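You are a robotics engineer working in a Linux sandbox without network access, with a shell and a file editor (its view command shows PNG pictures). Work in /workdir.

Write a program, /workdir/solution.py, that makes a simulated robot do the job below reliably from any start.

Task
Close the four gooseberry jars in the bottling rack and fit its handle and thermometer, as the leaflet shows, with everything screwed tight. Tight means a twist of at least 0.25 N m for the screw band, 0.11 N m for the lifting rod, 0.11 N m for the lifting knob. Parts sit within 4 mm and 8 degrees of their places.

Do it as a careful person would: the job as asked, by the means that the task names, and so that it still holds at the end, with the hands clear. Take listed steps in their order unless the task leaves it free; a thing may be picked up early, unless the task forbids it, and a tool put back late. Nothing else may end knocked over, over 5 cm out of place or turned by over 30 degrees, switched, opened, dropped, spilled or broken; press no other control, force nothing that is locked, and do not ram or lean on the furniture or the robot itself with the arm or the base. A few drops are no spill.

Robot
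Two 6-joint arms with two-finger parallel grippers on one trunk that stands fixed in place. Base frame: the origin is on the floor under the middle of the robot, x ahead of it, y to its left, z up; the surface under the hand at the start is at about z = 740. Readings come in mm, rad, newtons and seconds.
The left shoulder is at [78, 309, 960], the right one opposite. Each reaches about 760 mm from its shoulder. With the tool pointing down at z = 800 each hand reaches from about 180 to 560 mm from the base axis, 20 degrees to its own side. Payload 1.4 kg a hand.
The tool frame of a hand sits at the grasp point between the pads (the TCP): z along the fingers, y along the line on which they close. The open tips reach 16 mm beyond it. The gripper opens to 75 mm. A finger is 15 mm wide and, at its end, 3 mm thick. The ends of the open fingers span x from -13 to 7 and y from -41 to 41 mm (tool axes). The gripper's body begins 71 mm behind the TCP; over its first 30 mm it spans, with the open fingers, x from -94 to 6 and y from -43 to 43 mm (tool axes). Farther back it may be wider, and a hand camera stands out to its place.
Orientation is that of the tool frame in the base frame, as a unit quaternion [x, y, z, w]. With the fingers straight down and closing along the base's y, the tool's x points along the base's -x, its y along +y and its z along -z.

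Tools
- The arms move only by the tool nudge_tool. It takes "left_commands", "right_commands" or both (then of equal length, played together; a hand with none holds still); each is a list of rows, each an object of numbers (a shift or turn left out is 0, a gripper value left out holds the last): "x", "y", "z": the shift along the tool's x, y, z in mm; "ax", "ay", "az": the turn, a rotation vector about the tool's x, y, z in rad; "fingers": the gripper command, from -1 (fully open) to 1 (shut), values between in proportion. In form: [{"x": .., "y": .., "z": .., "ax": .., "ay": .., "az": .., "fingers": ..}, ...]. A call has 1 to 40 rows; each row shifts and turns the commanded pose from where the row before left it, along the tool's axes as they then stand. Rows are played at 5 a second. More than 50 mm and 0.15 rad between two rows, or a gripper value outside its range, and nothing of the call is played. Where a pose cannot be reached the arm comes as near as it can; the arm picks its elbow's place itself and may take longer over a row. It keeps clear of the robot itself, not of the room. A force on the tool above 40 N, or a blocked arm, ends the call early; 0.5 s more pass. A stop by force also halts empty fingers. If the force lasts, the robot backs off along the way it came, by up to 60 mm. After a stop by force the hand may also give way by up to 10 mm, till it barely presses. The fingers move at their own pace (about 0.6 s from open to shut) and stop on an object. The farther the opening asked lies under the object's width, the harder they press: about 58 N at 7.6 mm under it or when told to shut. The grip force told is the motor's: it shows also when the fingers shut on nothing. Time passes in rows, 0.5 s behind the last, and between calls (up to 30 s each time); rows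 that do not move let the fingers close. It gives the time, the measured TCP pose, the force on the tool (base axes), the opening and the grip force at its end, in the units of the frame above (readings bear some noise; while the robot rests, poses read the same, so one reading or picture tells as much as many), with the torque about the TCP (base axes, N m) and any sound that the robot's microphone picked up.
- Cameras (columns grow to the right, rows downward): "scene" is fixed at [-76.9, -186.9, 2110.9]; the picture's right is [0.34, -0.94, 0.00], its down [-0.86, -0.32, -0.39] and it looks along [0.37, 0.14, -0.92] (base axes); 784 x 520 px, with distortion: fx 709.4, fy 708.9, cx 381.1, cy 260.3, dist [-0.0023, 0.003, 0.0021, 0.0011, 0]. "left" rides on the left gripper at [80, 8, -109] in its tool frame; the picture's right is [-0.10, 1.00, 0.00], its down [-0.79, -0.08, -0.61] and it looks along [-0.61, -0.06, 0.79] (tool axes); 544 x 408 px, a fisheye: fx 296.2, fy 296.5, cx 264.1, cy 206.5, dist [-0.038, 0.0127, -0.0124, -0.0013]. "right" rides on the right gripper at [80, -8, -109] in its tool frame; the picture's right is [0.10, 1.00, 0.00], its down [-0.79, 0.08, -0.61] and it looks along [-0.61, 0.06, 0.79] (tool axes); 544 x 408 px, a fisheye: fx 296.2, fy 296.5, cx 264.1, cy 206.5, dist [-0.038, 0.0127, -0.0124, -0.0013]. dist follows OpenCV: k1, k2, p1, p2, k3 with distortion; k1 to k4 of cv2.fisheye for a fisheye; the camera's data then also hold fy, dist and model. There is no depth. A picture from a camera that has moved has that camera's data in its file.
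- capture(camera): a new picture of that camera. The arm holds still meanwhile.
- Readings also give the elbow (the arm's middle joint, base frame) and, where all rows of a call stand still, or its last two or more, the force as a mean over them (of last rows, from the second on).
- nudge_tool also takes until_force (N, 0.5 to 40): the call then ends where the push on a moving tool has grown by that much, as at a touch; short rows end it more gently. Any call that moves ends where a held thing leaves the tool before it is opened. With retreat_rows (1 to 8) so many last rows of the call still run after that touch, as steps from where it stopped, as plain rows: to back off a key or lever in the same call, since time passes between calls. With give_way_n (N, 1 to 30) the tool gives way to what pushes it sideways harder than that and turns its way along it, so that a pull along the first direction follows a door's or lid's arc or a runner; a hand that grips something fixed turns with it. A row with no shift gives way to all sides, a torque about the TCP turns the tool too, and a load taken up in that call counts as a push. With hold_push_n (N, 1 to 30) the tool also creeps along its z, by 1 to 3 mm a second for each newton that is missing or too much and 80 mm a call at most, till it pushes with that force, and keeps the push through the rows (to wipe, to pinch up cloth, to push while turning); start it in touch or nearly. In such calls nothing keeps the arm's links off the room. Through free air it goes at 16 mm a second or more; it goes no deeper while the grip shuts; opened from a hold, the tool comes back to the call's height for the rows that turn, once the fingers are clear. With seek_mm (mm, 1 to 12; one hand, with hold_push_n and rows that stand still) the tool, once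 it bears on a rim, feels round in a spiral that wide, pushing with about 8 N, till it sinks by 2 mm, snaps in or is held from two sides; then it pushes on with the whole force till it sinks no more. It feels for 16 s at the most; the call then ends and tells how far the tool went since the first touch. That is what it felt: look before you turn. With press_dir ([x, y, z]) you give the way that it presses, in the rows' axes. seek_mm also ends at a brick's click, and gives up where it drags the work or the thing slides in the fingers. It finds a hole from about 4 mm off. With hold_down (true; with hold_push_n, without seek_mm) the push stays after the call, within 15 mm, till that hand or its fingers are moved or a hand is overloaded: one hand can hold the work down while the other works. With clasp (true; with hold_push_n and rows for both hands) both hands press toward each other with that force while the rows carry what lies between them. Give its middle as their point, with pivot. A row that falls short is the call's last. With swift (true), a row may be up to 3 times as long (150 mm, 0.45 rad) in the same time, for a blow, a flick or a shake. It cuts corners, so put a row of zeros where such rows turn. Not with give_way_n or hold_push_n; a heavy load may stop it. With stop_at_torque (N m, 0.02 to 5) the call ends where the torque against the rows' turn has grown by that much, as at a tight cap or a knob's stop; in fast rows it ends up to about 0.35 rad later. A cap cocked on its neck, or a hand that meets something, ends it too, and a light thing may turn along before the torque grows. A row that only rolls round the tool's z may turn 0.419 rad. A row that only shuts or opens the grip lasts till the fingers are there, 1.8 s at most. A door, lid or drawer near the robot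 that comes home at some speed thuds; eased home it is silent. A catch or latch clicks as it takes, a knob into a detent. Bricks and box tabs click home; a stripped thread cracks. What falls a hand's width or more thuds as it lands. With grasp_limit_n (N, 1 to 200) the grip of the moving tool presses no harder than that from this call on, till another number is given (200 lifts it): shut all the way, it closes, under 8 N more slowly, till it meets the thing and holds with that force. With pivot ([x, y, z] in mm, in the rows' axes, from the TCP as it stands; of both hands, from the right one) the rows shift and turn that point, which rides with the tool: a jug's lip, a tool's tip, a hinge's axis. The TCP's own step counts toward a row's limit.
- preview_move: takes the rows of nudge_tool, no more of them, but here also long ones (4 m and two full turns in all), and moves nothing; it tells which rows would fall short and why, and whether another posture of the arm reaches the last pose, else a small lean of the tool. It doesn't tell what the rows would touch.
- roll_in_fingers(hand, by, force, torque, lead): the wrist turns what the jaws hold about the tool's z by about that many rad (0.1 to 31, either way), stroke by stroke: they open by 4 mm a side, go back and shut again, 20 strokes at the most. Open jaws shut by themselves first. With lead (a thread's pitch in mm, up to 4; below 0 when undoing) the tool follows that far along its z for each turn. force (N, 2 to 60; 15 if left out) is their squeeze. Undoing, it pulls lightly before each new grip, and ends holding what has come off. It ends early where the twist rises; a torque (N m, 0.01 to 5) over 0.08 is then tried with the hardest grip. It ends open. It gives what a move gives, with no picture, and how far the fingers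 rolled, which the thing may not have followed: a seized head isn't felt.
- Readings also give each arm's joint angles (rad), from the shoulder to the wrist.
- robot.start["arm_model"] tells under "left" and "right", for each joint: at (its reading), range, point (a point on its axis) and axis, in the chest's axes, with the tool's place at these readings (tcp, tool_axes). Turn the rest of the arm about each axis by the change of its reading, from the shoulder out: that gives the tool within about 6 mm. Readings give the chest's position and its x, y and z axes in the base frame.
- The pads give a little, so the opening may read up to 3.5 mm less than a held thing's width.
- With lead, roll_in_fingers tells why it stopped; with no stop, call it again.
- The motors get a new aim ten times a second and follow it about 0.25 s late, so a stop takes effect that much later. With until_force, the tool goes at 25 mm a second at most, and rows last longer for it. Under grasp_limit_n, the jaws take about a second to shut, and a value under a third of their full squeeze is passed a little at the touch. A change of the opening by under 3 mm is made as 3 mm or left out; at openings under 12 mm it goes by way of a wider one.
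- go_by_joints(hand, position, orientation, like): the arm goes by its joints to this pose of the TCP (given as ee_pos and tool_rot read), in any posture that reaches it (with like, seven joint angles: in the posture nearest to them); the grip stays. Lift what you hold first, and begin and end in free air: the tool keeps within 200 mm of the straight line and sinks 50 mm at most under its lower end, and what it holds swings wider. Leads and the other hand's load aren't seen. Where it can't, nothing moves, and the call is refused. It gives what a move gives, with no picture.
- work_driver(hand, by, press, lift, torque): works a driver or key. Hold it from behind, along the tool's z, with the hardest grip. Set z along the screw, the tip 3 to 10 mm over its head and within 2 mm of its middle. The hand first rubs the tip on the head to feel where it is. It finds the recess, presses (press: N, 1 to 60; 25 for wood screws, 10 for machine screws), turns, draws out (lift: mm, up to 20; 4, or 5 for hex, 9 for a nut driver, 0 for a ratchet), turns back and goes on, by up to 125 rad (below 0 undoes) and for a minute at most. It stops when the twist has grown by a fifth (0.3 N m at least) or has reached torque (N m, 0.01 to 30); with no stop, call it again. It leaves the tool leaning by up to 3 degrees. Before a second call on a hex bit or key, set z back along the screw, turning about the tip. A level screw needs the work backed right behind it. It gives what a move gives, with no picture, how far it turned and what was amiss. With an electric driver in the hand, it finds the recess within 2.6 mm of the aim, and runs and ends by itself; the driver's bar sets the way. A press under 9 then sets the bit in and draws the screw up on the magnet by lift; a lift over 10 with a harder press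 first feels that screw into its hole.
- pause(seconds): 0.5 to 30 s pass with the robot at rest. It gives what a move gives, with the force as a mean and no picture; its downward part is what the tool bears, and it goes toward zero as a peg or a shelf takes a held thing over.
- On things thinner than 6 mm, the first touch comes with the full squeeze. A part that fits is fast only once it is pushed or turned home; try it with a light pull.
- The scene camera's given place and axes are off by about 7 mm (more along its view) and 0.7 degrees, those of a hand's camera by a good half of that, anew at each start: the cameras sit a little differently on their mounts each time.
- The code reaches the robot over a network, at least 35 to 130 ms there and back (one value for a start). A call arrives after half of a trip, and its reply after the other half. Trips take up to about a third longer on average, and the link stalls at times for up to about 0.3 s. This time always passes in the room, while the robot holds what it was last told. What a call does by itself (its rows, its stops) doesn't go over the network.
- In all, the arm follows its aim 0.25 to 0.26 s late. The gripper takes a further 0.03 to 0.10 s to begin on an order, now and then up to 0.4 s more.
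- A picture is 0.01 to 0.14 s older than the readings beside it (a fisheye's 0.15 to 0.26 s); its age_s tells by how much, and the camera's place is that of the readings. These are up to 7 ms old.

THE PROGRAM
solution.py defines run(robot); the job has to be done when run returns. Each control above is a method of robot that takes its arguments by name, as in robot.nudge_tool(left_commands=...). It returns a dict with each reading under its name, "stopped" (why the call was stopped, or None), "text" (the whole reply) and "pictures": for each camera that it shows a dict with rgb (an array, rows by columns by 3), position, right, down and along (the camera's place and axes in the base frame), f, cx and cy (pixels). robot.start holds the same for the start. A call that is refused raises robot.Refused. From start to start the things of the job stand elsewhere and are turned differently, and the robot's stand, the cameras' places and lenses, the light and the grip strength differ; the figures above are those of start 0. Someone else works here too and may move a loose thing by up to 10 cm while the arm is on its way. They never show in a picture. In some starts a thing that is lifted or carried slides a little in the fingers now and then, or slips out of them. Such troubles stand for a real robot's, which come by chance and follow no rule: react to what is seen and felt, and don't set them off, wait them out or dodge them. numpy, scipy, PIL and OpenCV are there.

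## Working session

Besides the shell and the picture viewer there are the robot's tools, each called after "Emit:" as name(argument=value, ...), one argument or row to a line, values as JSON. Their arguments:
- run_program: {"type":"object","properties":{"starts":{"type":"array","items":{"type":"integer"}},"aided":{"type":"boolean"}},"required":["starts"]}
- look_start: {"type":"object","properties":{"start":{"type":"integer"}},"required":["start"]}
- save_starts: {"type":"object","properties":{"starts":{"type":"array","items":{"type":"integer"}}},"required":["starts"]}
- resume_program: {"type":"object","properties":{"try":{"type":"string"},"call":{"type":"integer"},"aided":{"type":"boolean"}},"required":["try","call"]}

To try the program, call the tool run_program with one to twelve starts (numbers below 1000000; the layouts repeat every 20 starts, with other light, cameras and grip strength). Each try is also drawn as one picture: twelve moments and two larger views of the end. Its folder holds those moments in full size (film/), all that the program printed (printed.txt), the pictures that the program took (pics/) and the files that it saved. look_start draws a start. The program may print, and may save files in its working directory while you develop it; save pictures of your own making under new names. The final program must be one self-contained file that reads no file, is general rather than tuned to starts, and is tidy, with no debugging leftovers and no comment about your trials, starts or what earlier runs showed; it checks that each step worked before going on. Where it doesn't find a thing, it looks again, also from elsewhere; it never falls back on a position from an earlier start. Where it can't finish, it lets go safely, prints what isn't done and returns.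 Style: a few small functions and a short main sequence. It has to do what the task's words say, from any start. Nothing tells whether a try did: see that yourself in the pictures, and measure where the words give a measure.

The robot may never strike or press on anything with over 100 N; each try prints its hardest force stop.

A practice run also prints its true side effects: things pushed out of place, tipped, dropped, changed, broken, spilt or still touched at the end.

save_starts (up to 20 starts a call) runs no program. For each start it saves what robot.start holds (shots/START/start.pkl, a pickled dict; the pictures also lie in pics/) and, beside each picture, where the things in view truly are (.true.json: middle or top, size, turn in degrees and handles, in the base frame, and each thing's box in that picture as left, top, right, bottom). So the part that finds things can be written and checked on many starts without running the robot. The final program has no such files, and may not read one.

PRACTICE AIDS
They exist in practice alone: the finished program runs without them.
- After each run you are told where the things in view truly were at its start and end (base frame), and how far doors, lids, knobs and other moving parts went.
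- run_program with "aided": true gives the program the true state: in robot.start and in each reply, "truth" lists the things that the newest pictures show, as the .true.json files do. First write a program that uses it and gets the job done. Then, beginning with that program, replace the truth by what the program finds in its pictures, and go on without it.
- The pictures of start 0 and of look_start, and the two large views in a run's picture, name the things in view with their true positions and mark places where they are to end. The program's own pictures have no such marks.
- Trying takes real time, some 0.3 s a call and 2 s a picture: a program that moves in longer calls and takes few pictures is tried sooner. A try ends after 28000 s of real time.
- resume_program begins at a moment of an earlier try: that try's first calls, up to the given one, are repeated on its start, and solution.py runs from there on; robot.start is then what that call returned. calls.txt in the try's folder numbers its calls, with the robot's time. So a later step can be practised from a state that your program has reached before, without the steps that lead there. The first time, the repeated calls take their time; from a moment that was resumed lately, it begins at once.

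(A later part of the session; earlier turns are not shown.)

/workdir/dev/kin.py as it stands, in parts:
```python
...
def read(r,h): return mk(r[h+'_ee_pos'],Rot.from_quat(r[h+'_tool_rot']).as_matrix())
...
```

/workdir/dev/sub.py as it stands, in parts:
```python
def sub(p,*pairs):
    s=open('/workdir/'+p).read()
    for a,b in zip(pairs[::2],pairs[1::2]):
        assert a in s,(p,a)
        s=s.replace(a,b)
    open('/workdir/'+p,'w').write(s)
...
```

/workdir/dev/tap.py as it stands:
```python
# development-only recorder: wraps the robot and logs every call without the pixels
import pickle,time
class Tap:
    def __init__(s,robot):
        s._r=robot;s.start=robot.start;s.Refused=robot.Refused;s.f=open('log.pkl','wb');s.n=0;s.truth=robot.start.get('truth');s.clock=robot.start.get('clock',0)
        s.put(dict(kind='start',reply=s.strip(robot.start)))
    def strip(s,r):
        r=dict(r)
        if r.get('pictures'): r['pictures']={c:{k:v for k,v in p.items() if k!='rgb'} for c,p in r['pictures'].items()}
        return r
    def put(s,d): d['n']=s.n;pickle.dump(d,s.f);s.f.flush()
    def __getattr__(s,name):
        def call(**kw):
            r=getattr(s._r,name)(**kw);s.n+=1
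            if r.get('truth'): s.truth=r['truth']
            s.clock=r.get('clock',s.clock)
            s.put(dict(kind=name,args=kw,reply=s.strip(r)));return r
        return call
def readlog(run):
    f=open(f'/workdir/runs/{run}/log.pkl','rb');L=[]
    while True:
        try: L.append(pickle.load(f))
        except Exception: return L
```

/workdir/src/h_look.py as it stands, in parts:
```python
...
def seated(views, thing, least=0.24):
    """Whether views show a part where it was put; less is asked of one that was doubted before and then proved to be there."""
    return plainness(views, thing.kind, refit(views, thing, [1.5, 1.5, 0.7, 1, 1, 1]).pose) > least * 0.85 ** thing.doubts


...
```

```bash
cd /workdir && cat build.py && wc -l src/* && grep -n "def review" -A45 src/j_job.py | head -120
```

```text
"""build.py [dev]: concatenate src/*.py into solution.py (dev: with the tracing hooks)."""
import glob,sys
text=''.join(open(f).read() for f in sorted(glob.glob('/workdir/src/[a-y]_*.py')))
if len(sys.argv)>1:
    text+='\n\n'+open('/workdir/dev/tap.py').read()+'\n'+open('/workdir/dev/hooks.py').read()
    for f in sys.argv[2:]: text+='\n'+open(f).read()
open('/workdir/solution.py','w').write(text);print(len(text.split('\n')),'lines')
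   110 src/a_geo.py
   264 src/b_arm.py
    70 src/c_hand.py
   171 src/c_view.py
   197 src/d_rack.py
    97 src/e_parts.py
   370 src/f_find.py
   173 src/g_plan.py
   287 src/h_look.py
   356 src/i_work.py
   112 src/j_job.py
  2207 total
```

```bash
cd /workdir && cat src/j_job.py
```

```text
# ---------------------------------------------------------------- the job

def search_again(scene):
    """Look over the whole table for the parts that are unaccounted for."""
    views = [view for arm in scene.arms for view in survey(scene, arm)]
    scene.loose = [thing for thing in scene.loose if likeness(nearest_views(views, thing.place, 4), thing.kind, thing.pose) > 0.03]
    take_stock(scene, views)


def easiest(scene, seat):
    """The loose part that is best brought to a seat; one that lies in the rack or on its side comes first, while there is room."""
    if sum(thing.kind is seat.kind for thing in scene.things) < seat.kind.count:
        search_again(scene)
    things = [thing for thing in scene.loose if thing.kind is seat.kind]
    if not things:
        scene.ruled_out.clear()
        raise Trouble(f"no {seat.kind.name} is to be seen")
    fallen = [thing for thing in things if in_rack(scene.rack, thing.place)]
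    return min(fallen or things, key=lambda thing: next_leg(scene, thing, seat).cost - TIGHT * (lean(thing.pose) > 45))


def note_slip(arm):
    """Where the fingers have closed farther, they may have caught the part by a thinner piece higher up."""
    if arm.clamped - arm.width > 3:
        for radius, bottom, top in arm.load.kind.bulk:
            if bottom > arm.hold.height and abs(2 * radius - arm.width) < 2.5:
                arm.held = arm.held @ frame((arm.hold.height - (bottom + top) / 2) * UP)
                break
    arm.clamped = arm.width


def free_hands(scene):
    """Put down what a hand still holds; what has slipped out lies somewhere under the hand."""
    for arm in [arm for arm in scene.arms if arm.load]:
        kind = arm.load.kind
        arm.wait(1.5)
        note_slip(arm)
        if arm.width > 2.5:
            ends = [end for end, _ in rest_poses(kind, free_spots(scene, arm.load)[:6])]
            shape, spins = arm.shape(), frame(axes=np.array([spin(yaw) for yaw in arm.hold.yaws]))
            put_down(scene, arm, min(ends, key=lambda end: strain(arm, end @ spins @ inverse(arm.held), shape, [], 25).min()))
        else:
            pose = arm.pose @ arm.held
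            arm.load.pose, arm.load = resting(kind, pose[:3, :3], carry(pose, kind.middle * UP), BOARD), None


def install(scene, seats):
    """Fetch a part, fit it in one of the open seats and screw it tight; what goes wrong is tried again.

    Returns whether a look over the jars is due: after a trouble, and before the next kind of part covers this one."""
    thing, troubled, risky = None, False, len(seats) == 1
    for _ in range(20):
        try:
            if troubled:
                free_hands(scene)
                if thing and in_rack(scene.rack, thing.place):
                    find_rack(scene, scene.nearer_arm(thing.place))
            thing, troubled = thing or easiest(scene, seats[0]), False
            seat = bring(scene, thing, seats)
            if seat:
                if seat.fitting.twist:
                    tighten(scene, thing, seat)
                elif thing.kind is RING:
                    centre_ring(scene, thing)
                thing.pose = seat.home
                scene.loose.remove(thing)
                scene.fixed.append(thing)
                return risky
        except Trouble as trouble:
            print(f"Trying again: {trouble}.")
            troubled = risky = True
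            if isinstance(trouble, Misfit):
                thing.misfit = True
            if thing and not in_rack(scene.rack, thing.place) and all(arm.load is not thing for arm in scene.arms):
                thing.troubles += 1
            if isinstance(trouble, Missing) or thing and thing.troubles > 4:
                scene.loose.remove(thing)
                scene.ruled_out.append(thing)
                thing = None
    raise Trouble(f"a {seats[0].kind.name} could not be fitted")


def open_seats(scene):
    """The empty seats for the first kind of part in the leaflet that is not all fitted."""
    seats = [Seat(kind, base) for kind in KINDS for base in scene.fixed
             if base.kind is FITTINGS[kind].base and all(other.kind is not kind for other in scene.under(base))]
    return [seat for seat in seats if seat.kind is seats[0].kind]


def clear_away(scene):
    """Leave the hands empty and out of the way."""
    try:
        free_hands(scene)
        scene.park()
    except Trouble as trouble:
        print(f"The hands are not clear: {trouble}.")


def run(robot):
    scene = Scene(robot)
    try:
        get_bearings(scene)
        while open_seats(scene):
            if install(scene, open_seats(scene)):
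                review(scene)
        print("All done.")
    except (Trouble, robot.Refused) as trouble:
        lacking = {kind.name: kind.count - sum(thing.kind is kind for thing in scene.fixed) for kind in KINDS}
        print(f"Not finished: {trouble}. Still to be fitted:", ", ".join(f"{n} x {name}" for name, n in lacking.items() if n))
    clear_away(scene)
```

```bash
cd /workdir && grep -n "def review\|def seated\|def plainness\|def centre_ring" src/*.py; cat src/h_look.py
```

```text
src/f_find.py:174:def plainness(views, kind, pose):
src/h_look.py:259:def seated(views, thing, least=0.24):
src/h_look.py:274:def review(scene):
src/i_work.py:279:def centre_ring(scene, thing):


# ---------------------------------------------------------------- keeping track of things

class Missing(Trouble):
    """A part is not where it was thought to be."""


class Scene:
    """The arms, the rack, the loose parts, the things that stay where they are, and free spots on the table:
    those that look plain, and those known to be flat because a part stood level there."""

    def __init__(self, robot):
        self.arms = [Arm(robot, side) for side in ("left", "right")]
        self.rack = self.spots = self.flats = None
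        self.loose, self.fixed, self.ruled_out, self.blocked = [], [], [], []

    @property
    def things(self):
        return self.loose + self.fixed

    def under(self, thing):
        """The fixed things on a part's axis."""
        return [other for other in self.fixed if np.hypot(*(other.place - thing.place)[:2]) < 9]

    def around(self, thing, *spared):
        return [other for other in self.things if other not in (*self.under(thing), thing, *spared)]

    def nearer_arm(self, place):
        return min(self.arms, key=lambda arm: np.linalg.norm(place - arm.chain.points[0]))

    def note_stand(self, thing):
        """Keep track of the puck or the holder that a part is on."""
        stand, level = STANDS.get(thing.kind, (None, 0))
        if lean(thing.pose) < 3 and abs(thing.pose[2, 3] - level) < 3:
            others = [other for other in self.fixed if other.kind is not stand or np.hypot(*(other.place - thing.place)[:2]) > 35]
            self.fixed = others + [Thing(stand, thing.pose)]

    def outline(self, eye):
        jars = [thing.place for thing in self.fixed if thing.kind is JAR]
        return rack_outline(eye, [np.argmin(np.linalg.norm(carry(self.rack, POCKETS) - jar, axis=1)) for jar in jars])

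    def park(self, but=None):
        for arm in self.arms:
            pose = frame([230, arm.outward * 480, TABLE + 230], pointing(arm.outward * 20))
            if arm is not but and np.linalg.norm(gap(arm.pose, pose)) > 40:
                travel(self, arm, pose)


def survey(scene, arm):
    """Views of the arm's half of the table, from above all that stands on it."""
    side, views = arm.outward, []
    scene.park(but=arm)
    for reach, pitch, angle in [(375, 5, a) for a in (40, 13, -13, -40)] + [(260, -10, a) for a in (-48, -15, 20, 55)]:
        place = arm.chain.points[0] + spin(side * angle) @ [reach, 0, 0]
        poses = frame([*place[:2], TABLE + 235], np.array([pointing(0.8 * side * angle, pitch + more) for more in range(0, 21, 4)]))
        travel(scene, arm, poses[np.argmax(arm.chain.readings_for(poses)[1] > 0.03)], width=OPEN, rest=1)
        views.append(arm.look())
    return views


def take_stock(scene, views):
    """Add the parts that are unaccounted for to the scene."""
    wanted = {kind: kind.count - sum(thing.kind is kind for thing in scene.things) for kind in KINDS}
    for thing in find_things(views, scene.rack, wanted, scene.things, scene.ruled_out):
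        scene.loose.append(thing)
        scene.note_stand(thing)
    scene.spots = plain_spots(views)


def get_bearings(scene):
    """Calibrate both arms on the rack and find all the parts."""
    views, sightings = [], {}
    for arm in scene.arms:
        seen = survey(scene, arm)
        scene.rack = learn_arm(arm, seen, sightings)
        views += seen
    for view in views:
        view.place()
    scene.fixed = [Thing(kind, scene.rack @ frame(place))
                   for kind, place in [(POCKET, pocket) for pocket in POCKETS] + [(TUBE, SLEEVE), (STUD, 0 * UP)]]
    scene.fixed.append(find_leaflet(views))
    take_stock(scene, views)
    scene.flats = [thing.pose[:3, 3] for thing in scene.loose if thing.kind in (JAR, LID) and lean(thing.pose) < 0.1]


def outlooks(scene, arm, place, distances):
    """Poses from which the camera looks at a place, its directions from there, and how awkward or obstructed each is."""
    axes = np.array([pointing(bearing(arm, place) + yaw, pitch) for yaw in range(-60, 61, 15) for pitch in range(-10, 51, 10)])
    poses = np.concatenate([aimed(arm, place, axes, distance) for distance in distances])
    sights = (poses @ arm.chain.mount)[:, :3, 3] - place
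    things = [thing for thing in scene.things if thing is not arm.load]
    costs = strain(arm, poses, arm.shape(), things, spare=40) + np.linalg.norm(sights, axis=1) / 40
    if costs.min() == np.inf:
        raise Trouble(f"the {arm.side} camera cannot be brought to look at {np.round(place)}")
    for thing in things:
        if np.hypot(*(thing.place - place)[:2]) > 20:
            costs += np.maximum(22 - thing.covers(place + sights[:, None] * np.linspace(0.2, 1, 12)[:, None]).min(1), 0) / 5
    return poses, unit(sights), costs


def stations(scene, arm, place, distances=(185, 220, 270)):
    """Two poses from which the camera has a free view of a place, from near by and from different sides."""
    poses, sights, costs = outlooks(scene, arm, place, distances)
    apart = np.linalg.norm(sights[:, None] - sights, axis=2)
    pair = np.unravel_index(np.argmin(costs[:, None] + costs + 12 * np.maximum(0.55 - apart, 0)), apart.shape)
    return sorted(poses[list(pair)], key=lambda pose: np.linalg.norm(gap(arm.pose, pose) * [1, 1, 1, 150, 150, 150]))


def look_closely(scene, arm, place, *distances):
    views = []
    scene.park(but=arm)
    for pose in stations(scene, arm, place, *distances):
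        travel(scene, arm, pose, width=None if arm.load else OPEN, rest=1)
        views.append(check_load(arm) if arm.load else arm.look())
    return views


def find_rack(scene, arm):
    """Look for the rack; where it has been moved, move all that is in it along."""
    found = []
    for view in look_closely(scene, arm, scene.rack[:3, 3], (300, 350, 400)):
        for guess in (scene.rack, frame(rack_guess(view)[1][:3, 3], scene.rack[:3, :3])):
            fit = spot_rack(view, guess, 30, range(-30, 31, 6), outline=scene.outline)
            place = view.ground(view.pixels(fit.pose[:3, 3]), TABLE)
            if fit.share > 0.55 and fit.count > 30:
                found.append((fit.count * unit(view.eye - place)[2], frame(place, spin(heading(fit.pose)))))
    if not found:
        raise Trouble("the rack is not to be seen")
    if all(np.linalg.norm(gap(scene.rack, pose) * [1, 1, 1, 90, 90, 90]) > 5 for _, pose in found):
        move = best_of(found)[1] @ inverse(scene.rack)
        for thing in scene.things:
            if in_rack(scene.rack, thing.place) and thing is not arm.load:
                thing.pose = move @ thing.pose
        scene.rack = move @ scene.rack


def turn_to_flats(views, pose):
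    """A jar's pose, turned about its axis to where its six sides show."""
    poses = [pose @ frame(axes=spin(yaw)) for yaw in range(-30, 30, 3)]
    return poses[np.argmax([np.max(slide(views, FLATS, pose)) for pose in poses])]


def refine(views, thing, spread):
    """Fit a part's pose to views; returns how well the last of them shows it."""
    thing.pose = fit_pose(views, thing.pose, thing.kind.outline, spread, (5, 4, 3, 2, 2), thing.kind.middle * UP).pose
    return likeness(views[-1:], thing.kind, thing.pose)


def least_score(scene, views, thing):
    """How plainly a part has to show; an empty stand is a little like the knob."""
    stands = STANDS.values() if thing.kind is KNOB else []
    rivals = [0.88 * best_match(views, stand, [frame([*thing.place[:2], level])])[0] for stand, level in stands]
    return max([0.235 if thing.kind is JAR or in_rack(scene.rack, thing.place) else 0.19] + rivals)


def inspect(scene, arm, thing):
    """Look at a loose part from near by and measure its pose; returns the views."""
    views = look_closely(scene, arm, thing.place)
    poses = [thing.pose] + starts(thing.kind, thing.place, thing.pose[2, 3] if in_rack(scene.rack, thing.place) else TABLE + 8)
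    if thing.kind.slender and lean(thing.pose) > 35:
        poses += [thing.pose @ frame(length * UP, turn([np.pi, 0, 0])) for length in thing.kind.length + np.array([-15, 15])]
    score, pose = best_match(views, thing.kind, poses)
    if score < least_score(scene, views, Thing(thing.kind, pose)):
        raise Missing(f"the {thing.kind.name} is not where it was")
    thing.pose = turn_to_flats(views, pose) if thing.kind is JAR and lean(pose) < 45 else pose
    scene.note_stand(thing)
    return views


def centred(held, hold):
    """A part's pose in the tool's frame after the fingers have closed on it."""
    grasp = inverse(min(hold.grasps.reshape(-1, 4, 4), key=lambda grasp: -np.trace(held[:3, :3] @ grasp[:3, :3])))
    tilt = np.arctan2(np.cross(grasp[:3, 2], held[:3, 2])[1], grasp[:3, 2] @ held[:3, 2])
    point = carry(held, hold.height * UP) * [1, 0, 1] + hold.pad * [0, 1, 0]
    return frame(point, turn([0, tilt, 0]) @ grasp[:3, :3]) @ frame(-hold.height * UP)


def swung(arm, swings):
    """The held part's poses in the tool's frame, had it swung between the pads by some angles."""
    pad = frame(carry(arm.held, arm.hold.height * UP))
    return pad @ frame(axes=turns([0, 1, 0], np.radians(swings))) @ inverse(pad) @ arm.held


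def seen_in_hand(arm, view, sinking):
    """The held part's pose in the tool's frame: it may have sunk or swung in the fingers, and a ring swings about its wall."""
    own, kind = copy.copy(view), arm.load.kind
    own.pose = arm.chain.true_mount()
    if arm.hold is WALL:
        fits = [fit_pose([own], shifted(arm.held, [x, 0, 0]), kind.outline, [2, 0.7, 1.2, 4, 4, 0.4]) for x in range(-6, 7, 2)]
        return max(fits, key=lambda fit: fit.count).pose
    depths = np.arange(sinking + 1)
    shifts = -np.outer(depths, arm.pose[2, :3] * [1, 0, 1])
    swings = np.arange(-8, 9, 2) if kind is ROD and arm.unsure else np.zeros(1)
    poses = swung(arm, swings)
    scores = np.array([slide([own], kind, pose, shifts) for pose in poses]) - 0.004 * (depths + np.abs(swings)[:, None])
    start = shifted(poses[scores.max(1).argmax()], shifts[scores.max(0).argmax()])
    return fit_pose([own], start, kind.outline, [0.6, 0.3, 0.6, 0.4, 0.8, 0.4], (4, 3, 2, 2), arm.hold.height * UP).pose


def check_load(arm, sinking=12):
    """Feel whether the part is still in the fingers and see how far it has slid; returns the view, with the part masked."""
    thing, view = arm.load, arm.look()
    arm.check_grip()
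    if thing.kind is not JAR:
        arm.held = seen_in_hand(arm, view, sinking)
    thing.pose, arm.unsure = arm.pose @ arm.held, False
    hide(view, carry(thing.pose, thing.kind.hull), 2)
    return view


def watch_stem(scene, arm):
    """Let the other hand's camera see from the side how the thermometer hangs in the fingers; returns that view."""
    other, thing = next(other for other in scene.arms if other is not arm), arm.load
    poses, sights, costs = outlooks(scene, other, carry(thing.pose, 30 * UP), (330, 370))
    side = arm.pose[:3, 1] * np.sign(arm.pose[1, 1] * other.outward)
    travel(scene, other, poses[np.argmin(costs - 30 * sights @ side)], width=OPEN, rest=1)
    view = other.look()
    scene.park(but=arm)
    arm.note(other.reply)
    swings, steps = np.arange(-16, 17), np.arange(-8, 9)
    poses, shifts = arm.pose @ swung(arm, swings), np.outer(steps, np.cross(UP, side))
    scores = np.array([slide([view], STEM, pose, shifts) for pose in poses]) - 0.003 * (np.abs(steps) + np.abs(swings)[:, None])
    start = shifted(poses[scores.max(1).argmax()], shifts[scores.max(0).argmax()])
    fit = fit_pose([view], start, STEM.outline, [1, 1, 0.5, 0.5, 0.5, 0.1], (3, 2, 2), arm.hold.height * UP)
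    if fit.share > 0.3:
        thing.pose, arm.held = fit.pose, inverse(arm.pose) @ fit.pose
    return view


def rack_moved(scene, view):
    """Whether a view shows that the rack is not where it is thought to be."""
    fit = fit_pose([view], scene.rack, scene.outline, [2, 2, 0.7, 0.1, 0.1, 0.5], (5, 4, 3, 2, 2))
    return fit.share < 0.45 and fit.count > 25 * fit.share


def refit(views, thing, spread, reach=7):
    """The best fit of an upright part that may be some millimetres to a side."""
    guesses = thing.pose, best_shift(views, thing.kind, thing.pose, table_grid(1, 0, (0, 0), (reach, reach)).reshape(-1, 3))[1]
    fits = [fit_pose(views, pose, thing.kind.outline, spread, (5, 4, 3, 2, 2), thing.kind.middle * UP) for pose in guesses]
    return max(fits, key=lambda fit: fit.count)


def aim_at(scene, view, seat):
    """Correct a seat's pose by a view: the thing that the part goes on shows its direction best, and the rack its distance."""
    base, pivot = seat.base, carry(inverse(scene.rack), seat.home[:3, 3])
    fit = fit_pose([view], scene.rack, scene.outline, [3, 3, 2, 0.3, 0.3, 0.3], (6, 5, 4, 3, 2, 2), pivot)
    seat.shift = (carry(fit.pose, pivot) - seat.home[:3, 3]) * (fit.share > 0.4)
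    if base.kind is TUBE:  # it is seen from afar and from the side
        across = unit(np.cross(UP, view.eye - seat.home[:3, 3]))
        seat.shift = across * (seat.shift @ across)
    elif base.kind in KINDS:
        doubt = 1 if base.kind is JAR else 2  # glass shows only faintly
        fit = refit([view], Thing(base.kind, shifted(base.pose, seat.shift)), [doubt] * 3 + [0.1] * 3, 7 * (doubt - 1))
        step, sight = (fit.pose - base.pose)[:3, 3] - seat.shift, unit(view.eye - seat.home[:3, 3])
        seat.shift += (step - sight * (step @ sight)) * (fit.share > 0.25)


def seated(views, thing, least=0.24):
    """Whether views show a part where it was put; less is asked of one that was doubted before and then proved to be there."""
    return plainness(views, thing.kind, refit(views, thing, [1.5, 1.5, 0.7, 1, 1, 1]).pose) > least * 0.85 ** thing.doubts


def check_seated(arm, thing, *least):
    """Look whether a part is where it was put; once more if it seems not, as the hand may still have been swaying."""
    for _ in range(2):
        if seated([arm.look()], thing, *least):
            return
        arm.wait(1.5)
    thing.doubts += 1
    raise Trouble(f"the {thing.kind.name} does not seem to sit right")


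def review(scene):
    """Look over the rings and lids that lie open on the jars; any that has been knocked off counts as loose again."""
    things = [thing for thing in scene.fixed if thing.kind in (RING, LID) and scene.under(thing)[-1] is thing]
    if things:
        arm = scene.nearer_arm(scene.rack[:3, 3])
        views = look_closely(scene, arm, np.mean([thing.place for thing in things], 0), (220, 260, 300))
        if all(rack_moved(scene, view) for view in views):
            find_rack(scene, arm)
        for thing in things:
            if not seated(views, thing):
                print(f"A {thing.kind.name} no longer shows on its jar.")
                thing.doubts += 1
                scene.fixed.remove(thing)
                scene.loose.append(thing)
```

```bash
cd /workdir && cat src/i_work.py
```

```text
# ---------------------------------------------------------------- handling the parts

class Fitting:
    """How a part goes on its base: the height of its foot when let go, how far it sinks in on the way there,
    how much farther it is screwed, by about what angle, and the twist at which the screwing ends."""

    def __init__(self, base, height, depth, thread=0, angle=0, twist=0):
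        self.base, self.height, self.depth, self.thread, self.angle, self.twist = base, height, depth, thread, angle, twist


FITTINGS = {JAR: Fitting(POCKET, 8, 20), RING: Fitting(JAR, 70, 3), LID: Fitting(RING, -5, 8),
            BAND: Fitting(RING, -6, 12, 6, 555, 0.35), THERMOMETER: Fitting(TUBE, 8, 42),
            ROD: Fitting(STUD, 27, 6, 7.5, 2150, 0.2), KNOB: Fitting(ROD, 116.5, 4.5, 7.5, 2150, 0.2)}
TRIES = [(0, 0), (1.5, 0), (-1.5, 0), (3, 0), (-3, 0), (0, 1.5), (0, -1.5), (1.8, 1.8), (-1.8, -1.8), (1.8, -1.8), (-1.8, 1.8),
         (4.5, 0), (-4.5, 0), (0, 3), (0, -3)]
ASIDE = (0, 4)


class Misfit(Trouble):
    """A part seems to be in its seat, but has to be put in anew."""


class Seat:
    """The place where a part belongs, the correction to it as the hand's camera saw it, and how far the part has been screwed."""

    def __init__(self, kind, base):
        self.kind, self.base, self.fitting = kind, base, FITTINGS[kind]
        self.shift, self.turned = np.zeros(3), 0

    @property
    def home(self):
        return self.base.pose @ frame((self.fitting.height - self.fitting.thread) * UP)

    @property
    def pose(self):
        return shifted(self.home, self.shift + self.fitting.thread * UP)

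    def has(self, thing):
        miss = thing.place - Thing(self.kind, self.home).place
        near = np.hypot(*miss[:2]) < (5 if self.kind is RING else 9) and -5 < miss[2] < 4.5 + self.fitting.thread
        return near and lean(thing.pose) < 8 and not thing.misfit


def hover(thing, hold):
    """How far over a grasp the fingertips are clear of the part."""
    return max(thing.top - carry(thing.pose, hold.height * UP)[2] + 15, 25)


def approach(arm, goal):
    """Bring the open fingers down round a part; where they meet something just short of it, they do not lean on that."""
    sag = arm.sag
    arm.glide(over(goal, 19), step=12)
    arm.lower(over(goal, [12, 5.5, 0]))
    arm.settle(goal, 1.2, 3)
    if np.linalg.norm(gap(arm.pose, goal)[:3]) > 2.5 and np.linalg.norm(arm.force) > 10:
        arm.sag = sag
        arm.follow([arm.pose], rest=1)


def reach_for(scene, arm, thing, hold, grasp, views):
    """Go over a part, make sure that it is still there, and lower the fingers round it."""
    scene.park(but=arm)
    travel(scene, arm, over(thing.pose @ grasp, hover(thing, hold)), width=hold.opening, rest=1)
    views = [view for view in views if view.chain is arm.chain] + [arm.look()]
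    spread = STANDING if lean(thing.pose) < 0.1 else [2] * 6
    if refine(views, thing, spread) < 0.1:
        thing.pose = best_shift(views + views[-1:], thing.kind, thing.pose, SHIFTS)[1]
        refine(views + views[-1:], thing, spread)
    if refine(views[-1:], thing, [0.7, 0.7, 0.4, 0.01, 0.01, 0.01]) < 0.01:
        raise Trouble(f"the {thing.kind.name} is no longer under the hand")
    goal = thing.pose @ grasp
    approach(arm, over(goal, 3) if hold is WALL else goal)
    if hold is WALL:
        arm.glide(over(goal, -2), step=4)


def pinch(arm, hold):
    """Close the fingers; where a scoop has clamped the puck as well as the ring, grip again a little farther back."""
    start = arm.pose
    arm.grip(0, grasp_limit_n=hold.force)
    for _ in range(3):
        if hold in SCOOPS and arm.width > 9:
            start = start @ frame(-0.47 * (min(arm.width, 15) - 8.2) * UP)
            arm.follow([arm.pose], width=hold.opening, rest=2)
            approach(arm, start)
            start = arm.pose
            arm.grip(0)


def take(scene, leg, thing, views):
    arm, hold = leg.arm, leg.hold
    arm.tried.append(thing.pose @ leg.grasp)
    reach_for(scene, arm, thing, hold, leg.grasp, views)
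    pinch(arm, hold)
    held = centred(inverse(arm.pose) @ thing.pose, hold)
    inward = unit((thing.place - arm.pose[:3, 3]) * [1, 1, 0])  # that way a scooped ring's far side comes free of the puck
    if hold in SCOOPS:
        arm.glide(shifted(arm.pose, 14 * UP + 2 * inward), step=4, rest=2)
    if abs(arm.width - hold.width) > 2.5:
        let_go(arm, hold)
        raise Trouble(f"the fingers did not get the {thing.kind.name}")
    arm.load, arm.hold, arm.held, arm.clamped, arm.unsure = thing, hold, held, arm.width, True
    thing.doubts = thing.troubles = 0
    check_load(arm, 0)
    lifted = shifted(arm.pose, 14 * UP + 9 * inward) if hold in SCOOPS else over(arm.pose, 40 if thing.kind is THERMOMETER else 14)
    arm.glide(lifted, step=8)
    arm.glide(reachable(arm, shifted(arm.pose, 12 * UP)), rest=1)
    arm.check_grip()
    arm.tried.pop()


def let_go(arm, hold):
    """Open the fingers and draw them up clear of the part."""
    arm.follow([arm.pose], width=hold.release, rest=2, grasp_limit_n=200)
    arm.load = None
    arm.glide(over(arm.pose, 12), step=8)
    arm.glide(reachable(arm, over(arm.pose, 35), min(arm.angles[2] + 0.05, BENT)), step=15, width=OPEN if hold is WALL else None, rest=1)


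def carry_over(scene, arm, end, height, rise):
    """Bring the held part to that height over a pose; returns how it is to be turned there, and a view from there."""
    spins = frame(axes=np.array([spin(yaw) for yaw in arm.hold.yaws]))
    goals = end @ spins @ inverse(arm.held)
    things = scene.around(Thing(arm.load.kind, end), arm.load)
    costs = [strain(arm, goals, hand_shape(arm.hold.opening), things, height) for height in (rise, 0)]
    costs = np.minimum(costs[0], costs[1] + TIGHT / 2)
    if costs.min() == np.inf:
        raise Trouble(f"the {arm.load.kind.name} cannot be put down as it is held")
    travel(scene, arm, shifted(goals[costs.argmin()], height * UP), rest=1)
    return spins[costs.argmin()], check_load(arm)


def press(arm, goal, height):
    """Lower the hand softly toward a height over a goal; returns the height that it has got to."""
    arm.glide(shifted(goal, height * UP), step=4, rest=1)
    return arm.pose[2, 3] - goal[2, 3]


def aims(arm, goal, rim, offsets):
    """Goals a little to the side of one; for each in turn the part is lifted and brought to just over the rim."""
    for count, offset in enumerate(offsets):
        aim = shifted(goal, spin(heading(goal)) @ [*offset, 0])
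        arm.glide(shifted(aim, (rim + (11 if count else 17)) * UP), step=12, rest=1)
        arm.lower(shifted(aim, np.outer(rim + np.array([4] if count else [10, 4]), UP)))
        yield aim
        arm.glide(shifted(arm.pose, (aim[2, 3] + rim + 5 - arm.pose[2, 3]) * UP), step=8)
        arm.check_grip()
    raise Blocked(f"the {arm.load.kind.name} does not go in")


def push_home(arm, goal, depth, offsets):
    """Lower a part into its seat; where it stops on the rim, try a little to the side."""
    entered = max(depth - 4, 0.75 * depth)
    for count, aim in enumerate(aims(arm, goal, depth, offsets)):
        height = press(arm, aim, max(depth - 8, -3))
        if height < entered:
            height = press(arm, aim, -3)
        if 2 < height < entered:
            height = press(arm, aim, -7)
        if height < (2.6 + 0.3 * count if arm.load.kind is BAND else depth / 2):
            return


def touch(arm, goal, start):
    """Lower the hand in small steps till it stops sinking; returns its height over a goal."""
    height = np.inf
    for aim in np.arange(start, -12, -2.5):
        last, height = height, press(arm, goal, aim)
        if height > max(last - 1, aim + 4):
            break
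    return height


def wiggle(arm, goal, height):
    """Press toward a height while the hand circles a little; returns the height that it has got to."""
    arm.follow(shifted(goal, np.vstack([2.5 * compass(8), 3.5 * compass(8), 0 * UP]) + height * UP), rest=1)
    return arm.pose[2, 3] - goal[2, 3]


def feel_home(arm, goal, depth, offsets):
    """Set a part on a stud: it is on where it stops by about a depth lower than on the stud's top, which is felt first."""
    top = -np.inf
    for aim in aims(arm, goal, depth + 2, [ASIDE, *offsets, ASIDE, (0, 0)]):
        height = touch(arm, aim, depth + 3)
        top = max(top, height)
        if height < top - 1.2:
            height = press(arm, aim, top - depth - 8)
        if top - depth + 0.5 < height < top - 1.2:
            height = wiggle(arm, aim, top - depth - 4)
        if height < max(top - depth - 4.5, -9.5):
            arm.glide(shifted(arm.pose, 25 * UP), step=8)
            raise Blocked(f"the {arm.load.kind.name} has gone down beside the stud")
        if height < top - depth + 1:
            return


def offer(scene, arm, seat):
    """Bring the held part over its seat; returns how it is to be turned there, and a view of the seat.

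    The thermometer hides its seat from the hand's own camera."""
    depth = seat.fitting.depth
    height = max(depth + 32, max(other.top for other in scene.fixed if other.kind in (POCKET, JAR, LID)) + 12 - seat.pose[2, 3])
    turned, view = carry_over(scene, arm, seat.pose, height, depth + 8)
    return turned, watch_stem(scene, arm) if seat.kind is THERMOMETER else view


def put_in(scene, arm, seat, offsets):
    thing, depth = arm.load, seat.fitting.depth
    turned, view = offer(scene, arm, seat)
    if rack_moved(scene, view):
        find_rack(scene, arm)
        turned, view = offer(scene, arm, seat)
    aim_at(scene, view, seat)
    goal = seat.pose @ turned @ inverse(arm.held)
    if thing.kind is RING:
        goal = shifted(goal, -0.7 * goal[:3, 1])  # the side away from the fingers has to drop past the lip by itself
        arm.glide(shifted(goal, 20 * UP), step=12, rest=1)
        arm.lower(shifted(goal, np.outer([13, 7], UP)))
        press(arm, goal, 0)
    else:
        (feel_home if thing.kind in (ROD, KNOB) else push_home)(arm, goal, depth, offsets)
    arm.check_grip()
    thing.pose, thing.misfit, seat.turned = seat.pose, False, 0
    let_go(arm, arm.hold)


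def insist(scene, arm, seat):
    """Put a part in; where it is blocked, measure anew how it is held. The thermometer swings aside at each miss."""
    *rounds, last = [[(0, aside)] for aside in (0, 0, 2, -2, 0, 3, -3, 0)] if seat.kind is THERMOMETER else [TRIES, TRIES]
    for offsets in rounds:
        try:
            return put_in(scene, arm, seat, offsets)
        except Blocked:
            arm.unsure = True
    put_in(scene, arm, seat, last)


def put_down(scene, arm, end):
    """Lower the held part till it rests on the table or on a board, and let go."""
    thing = arm.load
    goal = end @ carry_over(scene, arm, end, 30, 25)[0] @ inverse(arm.held)
    scene.blocked.append(end[:3, 3])
    arm.lower(shifted(goal, np.outer([18, 7], UP)))
    scene.blocked.pop()
    for height in (-5, -10, -15):
        if press(arm, goal, height) > height + 3:
            break
    thing.pose = arm.pose @ arm.held
    let_go(arm, arm.hold)


def widest_stroke(scene, thing, hold, pose):
    """An arm and its tool poses for a long, easy, clockwise turn about a part."""
    best = (np.inf,)
    for arm in scene.arms:
        costs = worst = strains(scene, arm, hold, pose, thing, 12)
        for count in range(2, 26):
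            worst = np.maximum(worst, np.roll(costs, count - 1, 1))
            pitch, first = np.unravel_index(worst.argmin(), worst.shape)
            if worst.min() + 40 / count < best[0]:
                best = worst.min() + 40 / count, arm, pose @ hold.grasps[pitch, first - np.arange(count)]
    if best[0] == np.inf:
        raise Trouble(f"no hand can turn the {thing.kind.name}")
    return best[1:]


def reach_round(scene, thing, hold, pose):
    """Lower the open fingers of either hand round a seated part that is to end at a pose; returns the arm and its stroke."""
    arm, poses = widest_stroke(scene, thing, hold, pose)
    scene.park(but=arm)
    travel(scene, arm, over(poses[0], hover(thing, hold) + (thing.pose - pose)[2, 3]), width=hold.opening, rest=1)
    check_seated(arm, thing)
    approach(arm, poses[0])
    return arm, poses


def centre_ring(scene, thing):
    """Close the fingers lightly round the jar's neck from two sides: that pushes the ring over the lip."""
    arm, poses = reach_round(scene, thing, NECK, thing.pose)
    arm.grip(0, grasp_limit_n=NECK.force)
    arm.follow([arm.pose], width=NECK.opening, rest=1)
    arm.follow(poses[1:13], rest=1)
    arm.settle(poses[:13][-1], 1.5, 2)
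    arm.grip(0)
    width = arm.width
    let_go(arm, NECK)
    if abs(width - NECK.width) > 2.5:
        raise Misfit("the ring does not go over the lip")
    check_seated(arm, thing, 0.36)


def stroke(arm, poses, hold, twist):
    """Grip, turn till the twist has grown by that much, and go back open; returns the angle turned and whether it has."""
    arm.settle(poses[0], 1.5, 2)
    arm.grip(0, grasp_limit_n=200)
    if abs(arm.width - hold.width) > 3.5:
        let_go(arm, hold)
        raise Trouble("the part to be screwed is not between the fingers")
    stopped = not arm.follow(shifted(poses[1:], (arm.pose[2, 3] - poses[0, 2, 3] - 2) * UP), stop_at_torque=twist)
    reached = np.argmin([np.linalg.norm(gap(arm.pose, pose)[3:]) for pose in poses])
    arm.follow([arm.pose], width=hold.opening - 4, rest=1)
    arm.follow(poses[reached::-1])
    return reached * hold.yaws[1], stopped


def tighten(scene, thing, seat):
    """Screw a part down till strokes in a row end at its twist: two, or where that comes early, more and a look at it."""
    hold, fitting = HOLDS[thing.kind][0], seat.fitting
    end = shifted(seat.home, seat.shift)
    arm, poses = reach_round(scene, thing, hold, end)
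    stops, early = 0, True
    while stops < (4 if early else 2) and (stops or seat.turned < fitting.angle + 900):
        angle, stopped = stroke(arm, poses, hold, fitting.twist)
        seat.turned += angle + 5 * (angle > 25)
        stops, early = stops + 1 if stopped and angle < 25 else int(stopped), seat.turned < 0.8 * fitting.angle
    thing.pose = end
    let_go(arm, hold)
    if not stops:
        raise Misfit(f"the {thing.kind.name} does not get tight")
    if early:
        check_seated(arm, thing)


def next_leg(scene, thing, seat):
    """The leg to a part's seat; where there is none, or where a ring is still on its puck, one to a place on the table."""
    onward = fitter(scene, thing, seat)
    leg, holds = onward(thing.pose), HOLDS[thing.kind]
    if thing.kind is RING and thing.pose[2, 3] > BOARD + 6 and not in_rack(scene.rack, thing.place):
        leg.cost, holds = np.inf, SCOOPS if lean(thing.pose) < 12 else holds
    elif thing.kind is RING:
        holds = [WALL]
    return leg if leg.cost < TIGHT else cheapest([leg] + relay_legs(scene, thing, holds, onward))


def bring(scene, thing, seats):
    """Take a part one step nearer to the first of some seats; once it is in any of them, returns that one."""
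    seat = seats[0]
    leg = next_leg(scene, thing, seat)
    views = inspect(scene, leg.arm if leg.cost < np.inf else scene.nearer_arm(thing.place), thing)
    for other in seats:
        if other.has(thing):
            thing.pose = other.pose
            return other
    leg = next_leg(scene, thing, seat)
    if leg.cost == np.inf:
        raise Trouble(f"no hand can take the {thing.kind.name}")
    take(scene, leg, thing, views)
    if not in_rack(scene.rack, leg.end[:3, 3]):
        put_down(scene, leg.arm, leg.end)
        return None
    insist(scene, leg.arm, seat)
    if thing.kind in (JAR, LID, THERMOMETER):
        check_seated(leg.arm, thing)
    return seat
```

```bash
cd /workdir && cat > /tmp/e.py <<'EOF'
from sub import *
sub('/workdir/src/h_look.py',"(220, 260, 300))\n        if all(rack_moved","(205, 240, 280))\n        if all(rack_moved",
"if not seated(views, thing):\n                print","if not seated(views, thing, 0.19):\n                print")
EOF
dev/py /tmp/e.py; python build.py && python /tmp/unused.py; python -c "import ast;ast.parse(open('solution.py').read())"; grep -n "trace\|pickle\|open(" solution.py | head; cp -r src /tmp/src_071; cp solution.py /tmp/solution_071.py
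```

```text
2208 lines
once: ['__add__', '__getitem__']
attr never read set()
finger_outline {'eye'}
crowds {'kind'}
undefined self top
max line 142 prints 5 open( 0
1625:    grasp = inverse(min(hold.grasps.reshape(-1, 4, 4), key=lambda grasp: -np.trace(held[:3, :3] @ grasp[:3, :3])))
Traceback (most recent call last):
  File "/tmp/e.py", line 2, in <module>
    sub('/workdir/src/h_look.py',"(220, 260, 300))\n        if all(rack_moved","(205, 240, 280))\n        if all(rack_moved",
    ~~~^^^^^^^^^^^^^^^^^^^^^^^^^^^^^^^^^^^^^^^^^^^^^^^^^^^^^^^^^^^^^^^^^^^^^^^^^^^^^^^^^^^^^^^^^^^^^^^^^^^^^^^^^^^^^^^^^^^^^^
    "if not seated(views, thing):\n                print","if not seated(views, thing, 0.19):\n                print")
    ^^^^^^^^^^^^^^^^^^^^^^^^^^^^^^^^^^^^^^^^^^^^^^^^^^^^^^^^^^^^^^^^^^^^^^^^^^^^^^^^^^^^^^^^^^^^^^^^^^^^^^^^^^^^^^^^^^
  File "/workdir/dev/sub.py", line 2, in sub
    s=open('/workdir/'+p).read()
      ~~~~^^^^^^^^^^^^^^^
FileNotFoundError: [Errno 2] No such file or directory: '/workdir//workdir/src/h_look.py'
```

```bash
cd /workdir && sed -i "s#/workdir/src#src#" /tmp/e.py && dev/py /tmp/e.py; python build.py && grep -n "0.19)\|205, 240" solution.py; grep -n "self.top\|def top\|\.top = " solution.py | head; rm -rf /tmp/src_071; cp -r src /tmp/src_071; cp solution.py /tmp/solution_071.py
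```

```text
2208 lines
1731:        views = look_closely(scene, arm, np.mean([thing.place for thing in things], 0), (205, 240, 280))
1735:            if not seated(views, thing, 0.19):
1169:    def top(self):
```

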